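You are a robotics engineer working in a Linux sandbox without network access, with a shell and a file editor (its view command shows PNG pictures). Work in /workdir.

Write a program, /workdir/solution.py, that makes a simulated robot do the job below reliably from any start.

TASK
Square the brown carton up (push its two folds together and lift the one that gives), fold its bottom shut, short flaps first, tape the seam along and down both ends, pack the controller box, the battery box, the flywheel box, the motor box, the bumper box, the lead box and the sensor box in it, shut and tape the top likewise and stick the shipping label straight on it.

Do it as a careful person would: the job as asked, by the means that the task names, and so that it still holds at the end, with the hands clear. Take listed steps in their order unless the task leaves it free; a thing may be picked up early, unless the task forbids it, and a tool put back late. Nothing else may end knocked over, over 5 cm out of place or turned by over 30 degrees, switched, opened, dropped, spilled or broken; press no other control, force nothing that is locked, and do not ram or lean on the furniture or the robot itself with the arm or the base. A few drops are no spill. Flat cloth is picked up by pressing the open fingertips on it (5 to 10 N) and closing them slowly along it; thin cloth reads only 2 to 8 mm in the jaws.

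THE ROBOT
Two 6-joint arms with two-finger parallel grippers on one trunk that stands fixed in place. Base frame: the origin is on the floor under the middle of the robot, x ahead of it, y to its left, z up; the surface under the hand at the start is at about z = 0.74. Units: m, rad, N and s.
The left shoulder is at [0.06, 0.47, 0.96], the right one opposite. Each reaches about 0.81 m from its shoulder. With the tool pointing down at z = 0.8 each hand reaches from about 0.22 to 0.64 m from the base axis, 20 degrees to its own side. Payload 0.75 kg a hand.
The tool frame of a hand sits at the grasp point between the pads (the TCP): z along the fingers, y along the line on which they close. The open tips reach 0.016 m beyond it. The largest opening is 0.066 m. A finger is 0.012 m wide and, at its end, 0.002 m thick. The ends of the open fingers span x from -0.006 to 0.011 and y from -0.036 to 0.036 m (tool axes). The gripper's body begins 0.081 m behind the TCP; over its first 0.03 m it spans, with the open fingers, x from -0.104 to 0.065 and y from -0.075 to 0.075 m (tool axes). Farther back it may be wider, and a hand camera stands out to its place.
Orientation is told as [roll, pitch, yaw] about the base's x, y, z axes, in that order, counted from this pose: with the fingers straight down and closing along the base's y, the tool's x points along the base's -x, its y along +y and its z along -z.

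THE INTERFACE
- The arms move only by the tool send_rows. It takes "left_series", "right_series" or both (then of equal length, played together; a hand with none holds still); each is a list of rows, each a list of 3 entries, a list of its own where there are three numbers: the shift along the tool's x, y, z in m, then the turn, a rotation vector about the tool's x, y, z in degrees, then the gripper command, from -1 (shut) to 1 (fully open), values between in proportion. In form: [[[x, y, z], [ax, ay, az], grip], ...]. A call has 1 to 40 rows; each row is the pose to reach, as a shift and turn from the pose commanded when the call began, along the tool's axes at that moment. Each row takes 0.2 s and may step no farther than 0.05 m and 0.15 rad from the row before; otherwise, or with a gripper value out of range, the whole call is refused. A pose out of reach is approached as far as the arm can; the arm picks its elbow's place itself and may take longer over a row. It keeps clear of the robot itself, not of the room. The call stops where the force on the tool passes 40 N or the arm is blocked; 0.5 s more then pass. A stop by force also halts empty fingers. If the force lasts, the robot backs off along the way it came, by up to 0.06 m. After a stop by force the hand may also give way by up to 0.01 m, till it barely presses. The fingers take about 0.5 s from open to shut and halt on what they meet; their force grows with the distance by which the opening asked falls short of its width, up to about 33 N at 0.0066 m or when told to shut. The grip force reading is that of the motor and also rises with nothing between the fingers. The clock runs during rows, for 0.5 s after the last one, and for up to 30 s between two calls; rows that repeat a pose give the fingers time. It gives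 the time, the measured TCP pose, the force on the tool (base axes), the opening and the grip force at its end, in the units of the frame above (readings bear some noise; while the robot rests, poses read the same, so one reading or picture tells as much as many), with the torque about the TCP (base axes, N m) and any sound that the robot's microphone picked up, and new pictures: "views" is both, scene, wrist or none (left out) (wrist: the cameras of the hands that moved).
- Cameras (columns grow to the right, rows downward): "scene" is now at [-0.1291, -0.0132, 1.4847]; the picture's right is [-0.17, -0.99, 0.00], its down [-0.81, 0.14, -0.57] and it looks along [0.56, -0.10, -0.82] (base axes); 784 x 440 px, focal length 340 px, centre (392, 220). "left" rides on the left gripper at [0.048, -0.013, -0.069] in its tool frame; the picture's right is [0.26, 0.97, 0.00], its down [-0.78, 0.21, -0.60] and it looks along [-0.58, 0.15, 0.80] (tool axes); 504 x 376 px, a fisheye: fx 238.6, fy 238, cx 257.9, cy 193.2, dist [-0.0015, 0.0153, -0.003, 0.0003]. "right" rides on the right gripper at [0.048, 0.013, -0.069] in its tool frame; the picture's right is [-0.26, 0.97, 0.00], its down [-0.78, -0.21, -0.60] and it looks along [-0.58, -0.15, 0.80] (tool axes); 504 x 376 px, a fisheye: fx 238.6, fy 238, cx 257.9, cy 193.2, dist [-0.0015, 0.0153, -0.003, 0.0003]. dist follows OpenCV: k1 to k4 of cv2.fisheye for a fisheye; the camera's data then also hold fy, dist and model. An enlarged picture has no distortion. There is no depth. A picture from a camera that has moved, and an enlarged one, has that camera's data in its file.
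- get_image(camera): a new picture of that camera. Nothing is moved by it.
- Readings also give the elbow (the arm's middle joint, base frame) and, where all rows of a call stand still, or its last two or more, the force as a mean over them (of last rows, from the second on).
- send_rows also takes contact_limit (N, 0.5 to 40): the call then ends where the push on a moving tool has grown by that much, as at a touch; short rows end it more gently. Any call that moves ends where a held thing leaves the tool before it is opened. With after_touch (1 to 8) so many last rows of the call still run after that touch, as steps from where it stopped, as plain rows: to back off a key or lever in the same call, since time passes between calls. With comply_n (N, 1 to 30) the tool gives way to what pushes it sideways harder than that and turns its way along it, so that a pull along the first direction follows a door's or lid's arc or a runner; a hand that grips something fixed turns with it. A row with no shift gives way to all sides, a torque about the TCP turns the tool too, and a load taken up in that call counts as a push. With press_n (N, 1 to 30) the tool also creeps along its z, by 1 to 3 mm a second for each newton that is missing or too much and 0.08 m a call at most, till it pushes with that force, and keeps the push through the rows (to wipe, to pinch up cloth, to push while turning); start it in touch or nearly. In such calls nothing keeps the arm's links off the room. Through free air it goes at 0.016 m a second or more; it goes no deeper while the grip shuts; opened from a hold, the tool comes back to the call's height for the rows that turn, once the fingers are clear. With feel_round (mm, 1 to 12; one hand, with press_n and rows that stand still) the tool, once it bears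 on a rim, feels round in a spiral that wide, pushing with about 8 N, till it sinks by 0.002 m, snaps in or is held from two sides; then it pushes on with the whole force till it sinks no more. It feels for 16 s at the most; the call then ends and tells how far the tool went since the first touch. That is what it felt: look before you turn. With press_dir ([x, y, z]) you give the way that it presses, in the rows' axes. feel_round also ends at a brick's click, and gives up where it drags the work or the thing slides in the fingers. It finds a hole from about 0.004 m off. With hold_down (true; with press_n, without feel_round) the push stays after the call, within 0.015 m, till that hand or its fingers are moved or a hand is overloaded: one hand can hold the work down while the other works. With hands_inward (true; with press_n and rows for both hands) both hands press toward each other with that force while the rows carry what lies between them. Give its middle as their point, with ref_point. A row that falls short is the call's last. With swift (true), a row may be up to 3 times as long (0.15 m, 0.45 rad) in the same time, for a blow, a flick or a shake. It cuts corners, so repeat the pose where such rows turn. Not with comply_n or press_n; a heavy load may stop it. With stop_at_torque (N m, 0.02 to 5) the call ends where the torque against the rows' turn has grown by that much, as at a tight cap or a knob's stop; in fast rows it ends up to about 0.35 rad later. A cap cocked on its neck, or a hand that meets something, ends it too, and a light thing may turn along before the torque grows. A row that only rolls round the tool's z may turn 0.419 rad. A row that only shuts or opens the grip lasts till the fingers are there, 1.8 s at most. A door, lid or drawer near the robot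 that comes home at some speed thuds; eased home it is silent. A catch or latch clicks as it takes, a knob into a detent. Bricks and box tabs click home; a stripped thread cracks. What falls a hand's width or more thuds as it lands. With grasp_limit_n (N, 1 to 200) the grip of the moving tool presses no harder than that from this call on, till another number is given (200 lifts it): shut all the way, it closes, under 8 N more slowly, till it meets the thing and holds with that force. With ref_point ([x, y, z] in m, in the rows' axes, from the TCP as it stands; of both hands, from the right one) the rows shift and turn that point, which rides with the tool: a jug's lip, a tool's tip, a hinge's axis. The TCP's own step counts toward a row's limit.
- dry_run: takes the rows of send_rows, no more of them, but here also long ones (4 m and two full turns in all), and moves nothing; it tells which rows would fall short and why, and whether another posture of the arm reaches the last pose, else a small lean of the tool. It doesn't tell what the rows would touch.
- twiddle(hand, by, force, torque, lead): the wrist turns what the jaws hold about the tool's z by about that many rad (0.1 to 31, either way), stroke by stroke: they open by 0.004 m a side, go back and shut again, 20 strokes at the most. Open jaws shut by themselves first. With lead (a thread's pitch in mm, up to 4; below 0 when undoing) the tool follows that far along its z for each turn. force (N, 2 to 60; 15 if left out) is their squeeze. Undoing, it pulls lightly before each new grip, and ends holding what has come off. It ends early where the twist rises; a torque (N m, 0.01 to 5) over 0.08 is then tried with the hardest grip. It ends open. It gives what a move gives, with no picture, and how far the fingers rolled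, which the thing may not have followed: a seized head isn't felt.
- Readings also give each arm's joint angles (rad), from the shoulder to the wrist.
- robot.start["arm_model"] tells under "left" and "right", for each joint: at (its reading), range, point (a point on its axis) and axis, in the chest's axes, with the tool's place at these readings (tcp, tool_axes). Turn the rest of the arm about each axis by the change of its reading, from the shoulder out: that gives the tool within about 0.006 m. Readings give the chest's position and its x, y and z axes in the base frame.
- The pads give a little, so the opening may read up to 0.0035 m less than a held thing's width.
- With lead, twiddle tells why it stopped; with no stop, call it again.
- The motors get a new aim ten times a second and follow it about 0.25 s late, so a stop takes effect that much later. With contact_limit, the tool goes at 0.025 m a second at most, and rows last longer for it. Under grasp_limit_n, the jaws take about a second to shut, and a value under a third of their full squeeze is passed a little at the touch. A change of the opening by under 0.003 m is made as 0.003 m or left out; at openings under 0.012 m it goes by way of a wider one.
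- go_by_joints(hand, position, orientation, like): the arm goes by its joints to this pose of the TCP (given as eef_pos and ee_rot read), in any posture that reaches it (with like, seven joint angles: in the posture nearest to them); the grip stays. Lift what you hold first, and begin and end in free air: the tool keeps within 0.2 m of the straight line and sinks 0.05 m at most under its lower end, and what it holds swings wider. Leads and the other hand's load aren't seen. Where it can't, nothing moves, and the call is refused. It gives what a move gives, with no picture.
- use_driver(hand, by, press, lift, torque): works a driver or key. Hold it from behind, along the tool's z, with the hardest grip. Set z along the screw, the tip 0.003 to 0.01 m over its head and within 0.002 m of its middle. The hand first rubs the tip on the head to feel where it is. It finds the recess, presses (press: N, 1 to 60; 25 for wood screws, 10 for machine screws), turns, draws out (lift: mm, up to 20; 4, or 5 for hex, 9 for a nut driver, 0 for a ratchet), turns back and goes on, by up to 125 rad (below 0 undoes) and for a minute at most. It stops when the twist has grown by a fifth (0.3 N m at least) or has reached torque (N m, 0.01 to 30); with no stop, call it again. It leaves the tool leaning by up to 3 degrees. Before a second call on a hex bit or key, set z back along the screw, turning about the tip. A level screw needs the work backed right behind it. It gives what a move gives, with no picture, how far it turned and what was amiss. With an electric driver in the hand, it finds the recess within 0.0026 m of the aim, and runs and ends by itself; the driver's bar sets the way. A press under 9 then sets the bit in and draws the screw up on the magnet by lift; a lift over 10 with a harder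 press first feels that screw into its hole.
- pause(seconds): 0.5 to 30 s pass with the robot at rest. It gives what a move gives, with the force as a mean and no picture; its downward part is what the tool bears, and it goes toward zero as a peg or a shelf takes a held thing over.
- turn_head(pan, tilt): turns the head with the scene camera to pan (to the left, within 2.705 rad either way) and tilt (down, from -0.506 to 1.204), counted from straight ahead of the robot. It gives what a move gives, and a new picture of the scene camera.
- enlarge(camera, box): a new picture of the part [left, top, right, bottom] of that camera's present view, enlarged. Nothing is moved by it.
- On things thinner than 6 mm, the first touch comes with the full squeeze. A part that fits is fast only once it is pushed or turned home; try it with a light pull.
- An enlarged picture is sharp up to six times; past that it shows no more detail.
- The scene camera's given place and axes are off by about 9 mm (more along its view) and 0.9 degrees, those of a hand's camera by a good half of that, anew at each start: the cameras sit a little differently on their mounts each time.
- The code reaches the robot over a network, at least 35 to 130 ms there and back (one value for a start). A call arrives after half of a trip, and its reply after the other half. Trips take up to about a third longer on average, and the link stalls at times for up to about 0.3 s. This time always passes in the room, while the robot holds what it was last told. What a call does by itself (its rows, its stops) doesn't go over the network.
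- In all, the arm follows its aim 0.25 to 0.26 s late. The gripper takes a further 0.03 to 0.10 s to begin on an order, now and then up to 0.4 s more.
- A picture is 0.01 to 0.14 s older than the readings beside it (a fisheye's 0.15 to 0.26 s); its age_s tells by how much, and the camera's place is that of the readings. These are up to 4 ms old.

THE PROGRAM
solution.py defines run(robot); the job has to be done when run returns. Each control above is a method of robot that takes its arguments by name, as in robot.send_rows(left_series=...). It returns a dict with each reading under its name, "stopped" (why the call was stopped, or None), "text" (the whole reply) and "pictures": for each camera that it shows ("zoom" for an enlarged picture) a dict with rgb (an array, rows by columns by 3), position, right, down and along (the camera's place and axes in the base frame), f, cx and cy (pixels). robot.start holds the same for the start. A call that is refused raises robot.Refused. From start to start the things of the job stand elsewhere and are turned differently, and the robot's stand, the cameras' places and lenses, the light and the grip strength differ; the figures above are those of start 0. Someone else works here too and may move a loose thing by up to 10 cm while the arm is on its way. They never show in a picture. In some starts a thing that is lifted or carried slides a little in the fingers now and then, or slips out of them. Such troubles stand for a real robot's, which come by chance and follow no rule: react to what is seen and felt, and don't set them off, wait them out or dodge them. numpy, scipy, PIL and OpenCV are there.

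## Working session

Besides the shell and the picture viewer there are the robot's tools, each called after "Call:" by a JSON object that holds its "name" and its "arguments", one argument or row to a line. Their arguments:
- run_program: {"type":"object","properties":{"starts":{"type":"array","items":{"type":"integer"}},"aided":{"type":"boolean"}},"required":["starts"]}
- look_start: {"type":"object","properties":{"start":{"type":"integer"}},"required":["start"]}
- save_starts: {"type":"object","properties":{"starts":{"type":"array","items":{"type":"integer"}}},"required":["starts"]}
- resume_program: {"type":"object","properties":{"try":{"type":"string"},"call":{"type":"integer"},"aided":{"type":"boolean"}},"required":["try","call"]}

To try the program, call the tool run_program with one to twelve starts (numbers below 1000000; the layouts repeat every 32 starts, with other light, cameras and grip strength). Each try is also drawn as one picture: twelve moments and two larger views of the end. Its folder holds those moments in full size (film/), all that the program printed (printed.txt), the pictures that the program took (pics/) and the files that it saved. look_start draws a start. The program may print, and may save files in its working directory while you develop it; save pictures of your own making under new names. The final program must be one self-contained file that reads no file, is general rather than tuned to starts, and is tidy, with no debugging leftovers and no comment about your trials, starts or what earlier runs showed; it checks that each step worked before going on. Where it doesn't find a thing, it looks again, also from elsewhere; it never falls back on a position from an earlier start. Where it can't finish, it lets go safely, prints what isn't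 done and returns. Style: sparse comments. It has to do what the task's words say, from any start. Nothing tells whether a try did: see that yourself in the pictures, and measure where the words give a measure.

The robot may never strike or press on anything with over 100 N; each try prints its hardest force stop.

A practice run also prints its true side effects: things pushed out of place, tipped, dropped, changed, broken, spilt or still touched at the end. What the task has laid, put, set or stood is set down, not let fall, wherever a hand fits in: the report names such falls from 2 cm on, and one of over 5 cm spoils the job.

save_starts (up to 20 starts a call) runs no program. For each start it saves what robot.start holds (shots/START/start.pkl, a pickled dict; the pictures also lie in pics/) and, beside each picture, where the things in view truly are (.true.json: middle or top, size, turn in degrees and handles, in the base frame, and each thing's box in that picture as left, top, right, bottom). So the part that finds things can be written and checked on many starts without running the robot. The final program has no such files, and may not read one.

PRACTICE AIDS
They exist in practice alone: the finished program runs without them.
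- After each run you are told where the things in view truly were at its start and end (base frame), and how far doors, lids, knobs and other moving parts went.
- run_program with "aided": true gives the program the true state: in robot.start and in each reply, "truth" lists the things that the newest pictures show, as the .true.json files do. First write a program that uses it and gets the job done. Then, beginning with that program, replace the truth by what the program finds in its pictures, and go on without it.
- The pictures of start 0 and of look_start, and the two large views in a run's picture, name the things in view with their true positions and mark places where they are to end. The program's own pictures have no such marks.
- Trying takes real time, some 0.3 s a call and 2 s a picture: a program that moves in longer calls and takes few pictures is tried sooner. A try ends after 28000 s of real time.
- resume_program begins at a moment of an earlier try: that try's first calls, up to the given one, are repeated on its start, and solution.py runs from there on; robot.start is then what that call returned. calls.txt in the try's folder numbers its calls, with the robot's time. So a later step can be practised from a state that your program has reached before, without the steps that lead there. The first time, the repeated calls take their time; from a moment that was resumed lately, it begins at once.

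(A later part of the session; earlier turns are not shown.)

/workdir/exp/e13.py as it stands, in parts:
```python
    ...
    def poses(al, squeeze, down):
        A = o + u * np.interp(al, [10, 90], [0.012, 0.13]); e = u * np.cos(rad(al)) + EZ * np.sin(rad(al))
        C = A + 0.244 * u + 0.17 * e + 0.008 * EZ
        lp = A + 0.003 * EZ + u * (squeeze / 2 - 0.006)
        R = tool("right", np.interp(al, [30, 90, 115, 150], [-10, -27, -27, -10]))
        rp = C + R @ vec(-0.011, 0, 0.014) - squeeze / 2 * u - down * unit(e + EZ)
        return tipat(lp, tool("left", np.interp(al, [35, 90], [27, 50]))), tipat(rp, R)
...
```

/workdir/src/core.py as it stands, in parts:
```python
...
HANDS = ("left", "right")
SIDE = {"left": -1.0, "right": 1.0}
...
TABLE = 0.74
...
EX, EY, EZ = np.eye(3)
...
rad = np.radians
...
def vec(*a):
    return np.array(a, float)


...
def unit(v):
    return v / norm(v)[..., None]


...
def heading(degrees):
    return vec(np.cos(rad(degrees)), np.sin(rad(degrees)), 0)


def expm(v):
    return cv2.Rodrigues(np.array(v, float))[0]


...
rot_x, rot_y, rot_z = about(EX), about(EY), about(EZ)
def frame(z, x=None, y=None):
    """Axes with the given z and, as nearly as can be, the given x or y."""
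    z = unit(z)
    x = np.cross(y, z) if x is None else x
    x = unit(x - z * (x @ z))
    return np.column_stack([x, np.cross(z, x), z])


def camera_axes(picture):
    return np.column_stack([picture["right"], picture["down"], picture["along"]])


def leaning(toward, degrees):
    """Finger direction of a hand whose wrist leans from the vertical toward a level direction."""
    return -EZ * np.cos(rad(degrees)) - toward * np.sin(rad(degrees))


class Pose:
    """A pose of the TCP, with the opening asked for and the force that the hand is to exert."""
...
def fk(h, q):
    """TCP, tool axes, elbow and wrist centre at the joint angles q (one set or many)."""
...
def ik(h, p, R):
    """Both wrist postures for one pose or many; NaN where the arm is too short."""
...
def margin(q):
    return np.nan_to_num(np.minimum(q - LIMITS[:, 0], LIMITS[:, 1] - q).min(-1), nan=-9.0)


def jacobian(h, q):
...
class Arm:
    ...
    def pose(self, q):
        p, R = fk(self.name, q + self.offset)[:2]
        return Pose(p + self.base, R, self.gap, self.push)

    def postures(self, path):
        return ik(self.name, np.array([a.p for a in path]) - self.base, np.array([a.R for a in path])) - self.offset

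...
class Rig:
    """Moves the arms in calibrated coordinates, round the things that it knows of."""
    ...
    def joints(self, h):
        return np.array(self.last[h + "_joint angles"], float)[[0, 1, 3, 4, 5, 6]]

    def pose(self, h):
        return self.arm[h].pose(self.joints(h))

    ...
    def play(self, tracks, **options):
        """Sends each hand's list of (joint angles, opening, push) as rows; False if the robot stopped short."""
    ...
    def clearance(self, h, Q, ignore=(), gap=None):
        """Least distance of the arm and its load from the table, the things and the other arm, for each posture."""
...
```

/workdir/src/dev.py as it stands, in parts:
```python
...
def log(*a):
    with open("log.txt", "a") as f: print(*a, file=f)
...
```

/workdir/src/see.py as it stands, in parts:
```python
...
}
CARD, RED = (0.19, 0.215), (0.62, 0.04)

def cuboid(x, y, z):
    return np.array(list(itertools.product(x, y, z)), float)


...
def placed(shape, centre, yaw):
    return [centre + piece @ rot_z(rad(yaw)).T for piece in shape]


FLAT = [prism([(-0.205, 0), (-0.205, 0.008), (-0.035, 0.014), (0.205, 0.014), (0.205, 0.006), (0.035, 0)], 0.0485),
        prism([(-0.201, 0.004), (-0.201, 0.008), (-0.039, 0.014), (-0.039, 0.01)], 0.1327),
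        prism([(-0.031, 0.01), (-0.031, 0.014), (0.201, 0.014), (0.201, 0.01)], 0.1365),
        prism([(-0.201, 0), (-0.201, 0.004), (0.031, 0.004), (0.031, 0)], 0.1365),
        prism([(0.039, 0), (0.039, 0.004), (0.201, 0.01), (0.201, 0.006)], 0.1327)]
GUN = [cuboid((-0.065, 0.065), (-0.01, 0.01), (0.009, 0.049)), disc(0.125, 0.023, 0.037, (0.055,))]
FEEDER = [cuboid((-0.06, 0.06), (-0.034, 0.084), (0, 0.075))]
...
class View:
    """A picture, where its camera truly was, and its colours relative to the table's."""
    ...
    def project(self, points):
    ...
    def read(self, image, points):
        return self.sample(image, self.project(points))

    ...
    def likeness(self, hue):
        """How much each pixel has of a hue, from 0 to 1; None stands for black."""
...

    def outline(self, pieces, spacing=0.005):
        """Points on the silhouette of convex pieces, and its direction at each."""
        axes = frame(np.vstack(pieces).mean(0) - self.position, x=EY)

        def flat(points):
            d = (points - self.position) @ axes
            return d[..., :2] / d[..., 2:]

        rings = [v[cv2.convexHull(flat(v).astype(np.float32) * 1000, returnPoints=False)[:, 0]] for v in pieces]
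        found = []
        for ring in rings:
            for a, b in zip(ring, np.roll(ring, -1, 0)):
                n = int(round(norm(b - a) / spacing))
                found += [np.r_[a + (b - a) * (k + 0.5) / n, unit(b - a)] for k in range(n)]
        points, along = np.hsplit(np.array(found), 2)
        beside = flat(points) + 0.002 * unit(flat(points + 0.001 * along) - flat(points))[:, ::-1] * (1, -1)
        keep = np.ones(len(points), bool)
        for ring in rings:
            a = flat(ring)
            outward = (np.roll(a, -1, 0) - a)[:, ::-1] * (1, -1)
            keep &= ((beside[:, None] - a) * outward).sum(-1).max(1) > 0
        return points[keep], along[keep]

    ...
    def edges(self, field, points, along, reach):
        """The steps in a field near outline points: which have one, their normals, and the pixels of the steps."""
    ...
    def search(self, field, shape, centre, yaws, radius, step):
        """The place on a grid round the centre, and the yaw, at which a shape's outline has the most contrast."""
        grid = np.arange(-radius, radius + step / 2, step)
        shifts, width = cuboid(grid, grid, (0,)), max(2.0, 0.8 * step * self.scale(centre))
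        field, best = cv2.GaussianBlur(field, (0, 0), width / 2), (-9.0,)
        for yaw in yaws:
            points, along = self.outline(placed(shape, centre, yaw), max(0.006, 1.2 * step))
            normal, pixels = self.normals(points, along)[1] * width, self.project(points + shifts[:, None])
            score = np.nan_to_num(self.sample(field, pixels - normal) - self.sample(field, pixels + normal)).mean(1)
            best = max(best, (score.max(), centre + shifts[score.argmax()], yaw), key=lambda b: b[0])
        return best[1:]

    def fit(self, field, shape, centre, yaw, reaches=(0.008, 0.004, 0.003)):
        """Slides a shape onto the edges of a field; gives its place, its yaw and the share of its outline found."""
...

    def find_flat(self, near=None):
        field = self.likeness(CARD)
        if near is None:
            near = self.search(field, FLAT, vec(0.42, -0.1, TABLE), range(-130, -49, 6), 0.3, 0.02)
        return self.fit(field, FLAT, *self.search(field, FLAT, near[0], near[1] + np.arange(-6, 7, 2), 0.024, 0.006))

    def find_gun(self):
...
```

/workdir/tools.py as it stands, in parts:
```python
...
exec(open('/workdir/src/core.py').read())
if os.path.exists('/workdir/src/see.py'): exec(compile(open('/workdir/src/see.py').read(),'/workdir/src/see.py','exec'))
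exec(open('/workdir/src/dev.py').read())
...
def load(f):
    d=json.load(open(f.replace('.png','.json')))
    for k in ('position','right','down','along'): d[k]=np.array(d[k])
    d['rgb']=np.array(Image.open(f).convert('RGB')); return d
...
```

View /workdir/pics/m.png

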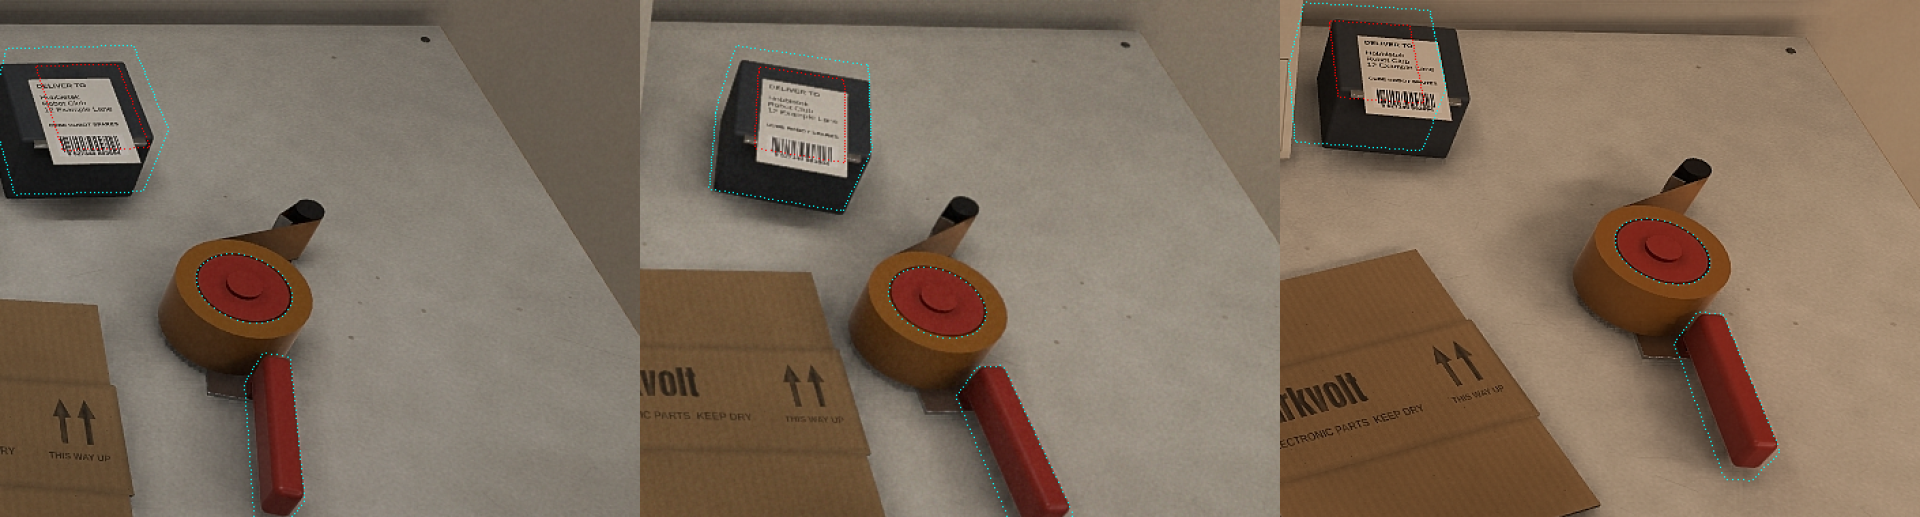

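```bash
cd /workdir && python3 - <<'EOF'
s=open('src/see.py').read()
s=s.replace("(0.009, 0.049)), disc","(0.014, 0.044)), disc").replace("cuboid((-0.065, 0.065), (-0.01, 0.01)","cuboid((-0.063, 0.065), (-0.011, 0.011)")
s=s.replace('''    def outline(self''','''    def card(self):
        """The likeness to card; NaN where something dark stands before it."""
        dark = cv2.morphologyEx((self.light < 0.3).astype(np.uint8), cv2.MORPH_OPEN, np.ones((9, 9), np.uint8))
        return np.where(cv2.dilate(dark, np.ones((5, 5), np.uint8)), np.float32("nan"), self.likeness(CARD))

    def outline(self''')
s=s.replace("cv2.GaussianBlur(field, (0, 0), width / 2)","cv2.GaussianBlur(np.nan_to_num(field), (0, 0), width / 2)")
s=s.replace('''    def find_flat(self, near=None):
        field = self.likeness(CARD)
        if near is None:
            near = self.search(field, FLAT, vec(0.42, -0.1, TABLE), range(-130, -49, 6), 0.3, 0.02)
        return self.fit(field, FLAT, *self.search(field, FLAT, near[0], near[1] + np.arange(-6, 7, 2), 0.024, 0.006))
''','''    def find_flat(self, centre=None, yaw=None, radius=0.024):
        field = self.card()
        if centre is None:
            centre, yaw = self.search(field, FLAT, vec(0.42, -0.1, TABLE), range(-138, -41, 6), 0.3, 0.02)
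        guess = self.search(field, FLAT, centre, yaw + np.arange(-9, 10, 3), radius, radius / 5)
        return self.fit(field, FLAT, *guess, reaches=(0.012, 0.006, 0.003))
''')
s+='''

class Eyes:
    """Takes pictures with the calibrated cameras."""

    def __init__(self, rig):
        self.rig = rig
        self.error = np.zeros(6)
        self.whole = rig.robot.turn_head(pan=0.0, tilt=0.9)["pictures"]["scene"]
        self.white = {"scene": View(self.whole).white}

    @staticmethod
    def scene_camera(picture, error):
        return picture["position"] + error[:3], expm(error[3:]) @ camera_axes(picture)

    def hand_camera(self, h, q, offset, base, mount):
        (p, R), (place, axes) = fk(h, q + offset)[:2], self.rig.arm[h].eye
        return p + base + R @ (place + mount[:3]), R @ expm(mount[3:]) @ axes

    def scene(self, points=None):
        """A new picture of the scene camera, enlarged on these points."""
        if points is None:
            picture = self.rig.robot.get_image(camera="scene")["pictures"]["scene"]
        else:
            pixels = View(self.whole, *self.scene_camera(self.whole, self.error), self.white["scene"]).project(points)
            size = vec(*self.whole["rgb"].shape[1::-1])
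            half = size * np.clip((np.ptp(pixels, axis=0) / size).max(), 1 / 5, 1) / 2
            middle = np.clip((pixels.min(0) + pixels.max(0)) / 2, half, size - half)
            box = [int(k) for k in (*(middle - half), *(middle + half))]
            picture = self.rig.robot.enlarge(camera="scene", box=box)["pictures"]["zoom"]
        return View(picture, *self.scene_camera(picture, self.error), self.white["scene"])

    def hand(self, h):
        rig, arm = self.rig, self.rig.arm[h]
        rig.play({h: [(arm.want, arm.gap, arm.push)]}, views="wrist")
        camera = self.hand_camera(h, rig.joints(h), arm.offset, arm.base, arm.mount)
        return View(rig.last["pictures"][h], *camera, self.white.get(h))

    def viewpoints(self, h, target, count):
        """Postures that show the target and tell the most about the arm's errors."""
        rig, (place, axes), poses = self.rig, self.rig.arm[h].eye, []
        for ahead, across, roll, far in rig.random.uniform((-0.3, -0.2, 0, 0.27), (0.9, 1.1, 2 * np.pi, 0.38), (1500, 4)):
            look = unit(vec(ahead, across * SIDE[h], -1))
            R = frame(look, x=EX) @ rot_z(roll) @ rot_x(-0.25) @ axes.T
            poses.append(Pose(target - far * look - R @ place, R))
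        Q = rig.arm[h].postures(poses).reshape(-1, 6)
        Q = Q[(margin(Q) > 0.2) & (np.abs(Q[:, 4]) > 0.3) & (Q[:, 2] > 0.7) & (np.abs(Q[:, 3]) < 2.3)]
        Q = Q[rig.clearance(h, Q) > 0.05]
        errors = np.array([np.hstack([jacobian(h, q), np.eye(6)[:, :3], np.kron(np.eye(2), fk(h, q)[1])]) for q in Q])
        gains = errors.swapaxes(1, 2) @ (errors / np.repeat((0.002, 0.005), 3)[:, None] ** 2)
        known, chosen = np.diag(ARM_ERRORS ** -2), []
        for _ in range(count):
            i = np.argmax(np.linalg.slogdet(known + gains)[1])
            known, gains[i] = known + gains[i], 0
            chosen.append(Q[i])
        return sorted(chosen, key=lambda q: (q[4] < 0, q[5]))

    def calibrate(self, shots, centre, yaw):
        """Fits the errors of both arms and of all cameras to views (camera, joint angles, View) of the flat carton."""
        spread = np.r_[np.repeat((0.007, 0.012), 3), 0.05, 0.05, 5, ARM_ERRORS, ARM_ERRORS]
        x = np.zeros(len(spread))

        def unpack(x):
            e = x * spread
            return e[:6], (centre + vec(e[6], e[7], 0), yaw + e[8]), {h: np.split(a, (6, 9)) for h, a in zip(HANDS, np.split(e[9:], 2))}

        def aim_views(x):
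            error, flat, arms = unpack(x)
            for h, q, view in shots:
                view.position, view.axes = self.hand_camera(h, q, *arms[h]) if h in arms else self.scene_camera(view.picture, error)
            return flat

        def misfit(x):
            at, turn = aim_views(x)
            return np.concatenate([((view.project(at + points @ rot_z(rad(turn)).T) - target) * normal).sum(1)
                                   for view, points, normal, target in seen] + [x * 1.0])

        fields = [view.card() for _, _, view in shots]
        places = [view.find_flat(centre, yaw, 0.06)[:2] for _, _, view in shots]
        for reach in (12, 12, 6, 3, 2):
            seen, counts = [], []
            for (_, _, view), field, (at, turn) in zip(shots, fields, places):
                points, along = view.outline(placed(FLAT, at, turn), 0.008)
                good, normal, target = view.edges(field, points, along, reach)
                seen.append((view, (points[good] - at) @ rot_z(rad(turn)), normal[good], target[good]))
                counts.append(good.mean())
            result = least_squares(misfit, x, loss="soft_l1" if reach > 6 else "cauchy", f_scale=max(0.6, reach / 6), max_nfev=15)
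            x = result.x
            places = [aim_views(x)] * len(shots)
        self.error, flat, arms = unpack(x)
        for h, (offset, base, mount) in arms.items():
            self.rig.arm[h].offset, self.rig.arm[h].base, self.rig.arm[h].mount = offset, base, mount
        log("cal res", np.median(np.abs(result.fun)).round(2), np.round(counts, 2))  #D
        return flat, counts
'''
s=s.replace('''CARD, RED =''','''ARM_ERRORS = np.repeat((0.015, 0.05, 0.005, 0.004, 0.008), 3)  # arm joints, wrist joints, base, camera place and turn
CARD, RED =''')
open('src/see.py','w').write(s)
EOF
cat > /tmp/a.py <<'EOF'
exec(open('tools.py').read())
import time,types
for s in (0,3,7):
    D=pickle.load(open(f'runs/006_start{s}/data.pkl','rb')); T=D['truth']; t=T['brown carton inside']; u=heading(t['yaw'])
    rob=types.SimpleNamespace(start=pickle.load(open(f'shots/{s}/start.pkl','rb')),turn_head=lambda **k:{'pictures':{'scene':D['scene']}})
    for off in (0,8,16):
        g=Rig(rob); E=Eyes(g); t0=time.time()
        z=View(D['zoom'],white=E.white['scene']); c,y,_=View(D['scene']).find_flat(); c,y,_=z.find_flat(c,y); shots=[('scene',None,z)]
        for h in HANDS:
            L=[k for k in D['shots'] if k['h']==h][off:off+7]; w=np.median([View(k['r']['pictures'][h]).white for k in L],0)
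            shots+=[(h,k['q1'],View(k['r']['pictures'][h],white=w)) for k in L]
        (c,y),cnt=E.calibrate(shots,c,y)
        print(s,'flat',((c-(np.array(t['top'])+.085*u+.045*np.cross(EZ,u)))[:2]*1000).round(),round(y-t['yaw'],1),(E.error[:3]*1000).round(),np.degrees(E.error[3:]).round(1),*[f"{np.degrees(a.offset).round(1)} {(a.base*1000).round()}" for a in g.arm.values()],round(min(cnt),2),round(time.time()-t0,1))
        out=[]
        for h in HANDS:
            for P in ((.4,0,.78),(.45,-.3*SIDE[h],.76)):
                q=ik(h,vec(*P),frame(leaning(SIDE[h]*-EY,20),x=-EX))[0]; out.append(((g.arm[h].pose(q).p-P)*1000).round())
        print('     ',*out)
EOF
python3 /tmp/a.py; tail -3 log.txt; rm log.txt
```

```text
0 flat [1. 1.] -0.7 [-4.  0. -2.] [-0.2 -1.  -0.2] [ 1.1  1.8 -1.3 -3.5 -0.8 -1.3] [-0. -0.  9.] [ 0.5 -0.4  0.5 -0.8 -0.8 -2.2] [1. 0. 0.] 0.53 6.4
      [-1. -3. -5.] [ 1. -1. -3.] [-1.  2.  2.] [-0.  1.  1.]
0 flat [ 6. -2.] -1.1 [ 1.  1. -2.] [-0.3 -1.  -0.6] [ 0.9  2.  -1.7 -3.3 -0.9 -1.9] [-2.  1. 12.] [ 0.1  0.2  0.  -0.6 -1.1 -2.3] [ 1. -4.  9.] 0.51 5.7
      [ 1. -2. -1.] [2. 1. 1.] [ 4. -3.  7.] [ 3. -5.  6.]
0 flat [ 1. -3.] -0.9 [-4. -0. -1.] [-0.3 -1.  -0.5] [ 1.4  1.4 -1.1 -3.3 -1.  -1.5] [-0.  1. 10.] [ 0.1 -0.5  0.7 -0.5 -0.8 -2.5] [ 2. -1.  2.] 0.55 5.8
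      [-2. -5. -0.] [ 1. -2.  0.] [ 2. -1.  4.] [ 1. -2.  3.]
3 flat [ 3. -0.] 0.4 [-14.  -9.  -4.] [-0.2 -0.   0.8] [ 0.7 -0.2  0.1 -1.7 -0.8 -0.9] [0. 0. 2.] [-1.1 -1.2  0.8  3.1 -0.9  1.5] [ 1.  1. -1.] 0.36 6.0
      [-0. -2.  3.] [ 0. -0.  2.] [ 7.  1. 10.] [ 7. -2.  7.]
3 flat [3. 9.] 0.4 [-14.   1.  -4.] [-0.2 -0.   0.8] [ 0.3 -0.6  0.4 -1.4 -0.2 -1.3] [-0.  1. -6.] [-0.3 -0.1 -0.1  3.1 -1.1  2.4] [ 1. -1.  7.] 0.51 5.9
      [-0.  2. -3.] [-2.  2. -4.] [ 2.  5. 12.] [ 8.  2. 11.]
3 flat [7. 1.] -0.3 [-8. -0. -4.] [-0.2 -0.   0.1] [ 0.4 -0.2  0.1 -1.9 -0.7 -1.4] [ 0. -2.  2.] [-1.5 -0.8  0.3  3.2 -0.7  1.9] [ 1.  4. -1.] 0.58 5.8
      [ 2. -2.  2.] [ 0. -1.  1.] [11.  2.  8.] [10. -1.  6.]
7 flat [ 6. -1.] -0.5 [-5. -0. -0.] [ 0.4 -0.9 -0.8] [-0.5 -0.3  0.6  2.1 -2.5 -4.1] [-0.  1.  4.] [-0.4 -0.3  0.2  0.9 -0.7 -1.1] [ 1. -1.  1.] 0.59 5.7
      [ 6. -2.  7.] [8. 3. 5.] [ 5. -1.  4.] [ 4. -3.  3.]
7 flat [ 7. -1.] -0.3 [-4. -3. -0.] [ 0.5 -0.9 -0.6] [-0.5  1.1 -0.7  2.2 -2.2 -3.8] [0. 3. 9.] [-0.7 -0.1  0.4  0.8 -1.  -1.1] [ 1. -0.  7.] 0.41 5.5
      [ 8. -3.  5.] [11.  3.  5.] [ 7. -2.  8.] [ 4. -5.  7.]
7 flat [11. -1.] -0.5 [-0.  0. -0.] [ 0.4 -0.9 -0.8] [-0.9 -0.2  0.3  2.1 -2.3 -4.6] [-1. -3.  3.] [-1.4 -0.2  0.3  1.  -0.8 -1.9] [1. 5. 2.] 0.47 5.8
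      [10. -5.  7.] [10.  1.  5.] [12.  0.  4.] [ 7. -3.  3.]
cal res 0.25 [0.91 0.86 0.59 0.6  0.69 0.77 0.67 0.61 0.6  0.68 0.72 0.85 0.65 0.74 0.69]
cal res 0.28 [0.88 0.41 0.74 0.78 0.86 0.53 0.75 0.64 0.6  0.62 0.47 0.62 0.8  0.71 0.62]
cal res 0.23 [0.9  0.79 0.63 0.74 0.66 0.71 0.8  0.73 0.47 0.87 0.65 0.78 0.6  0.72 0.61]
```

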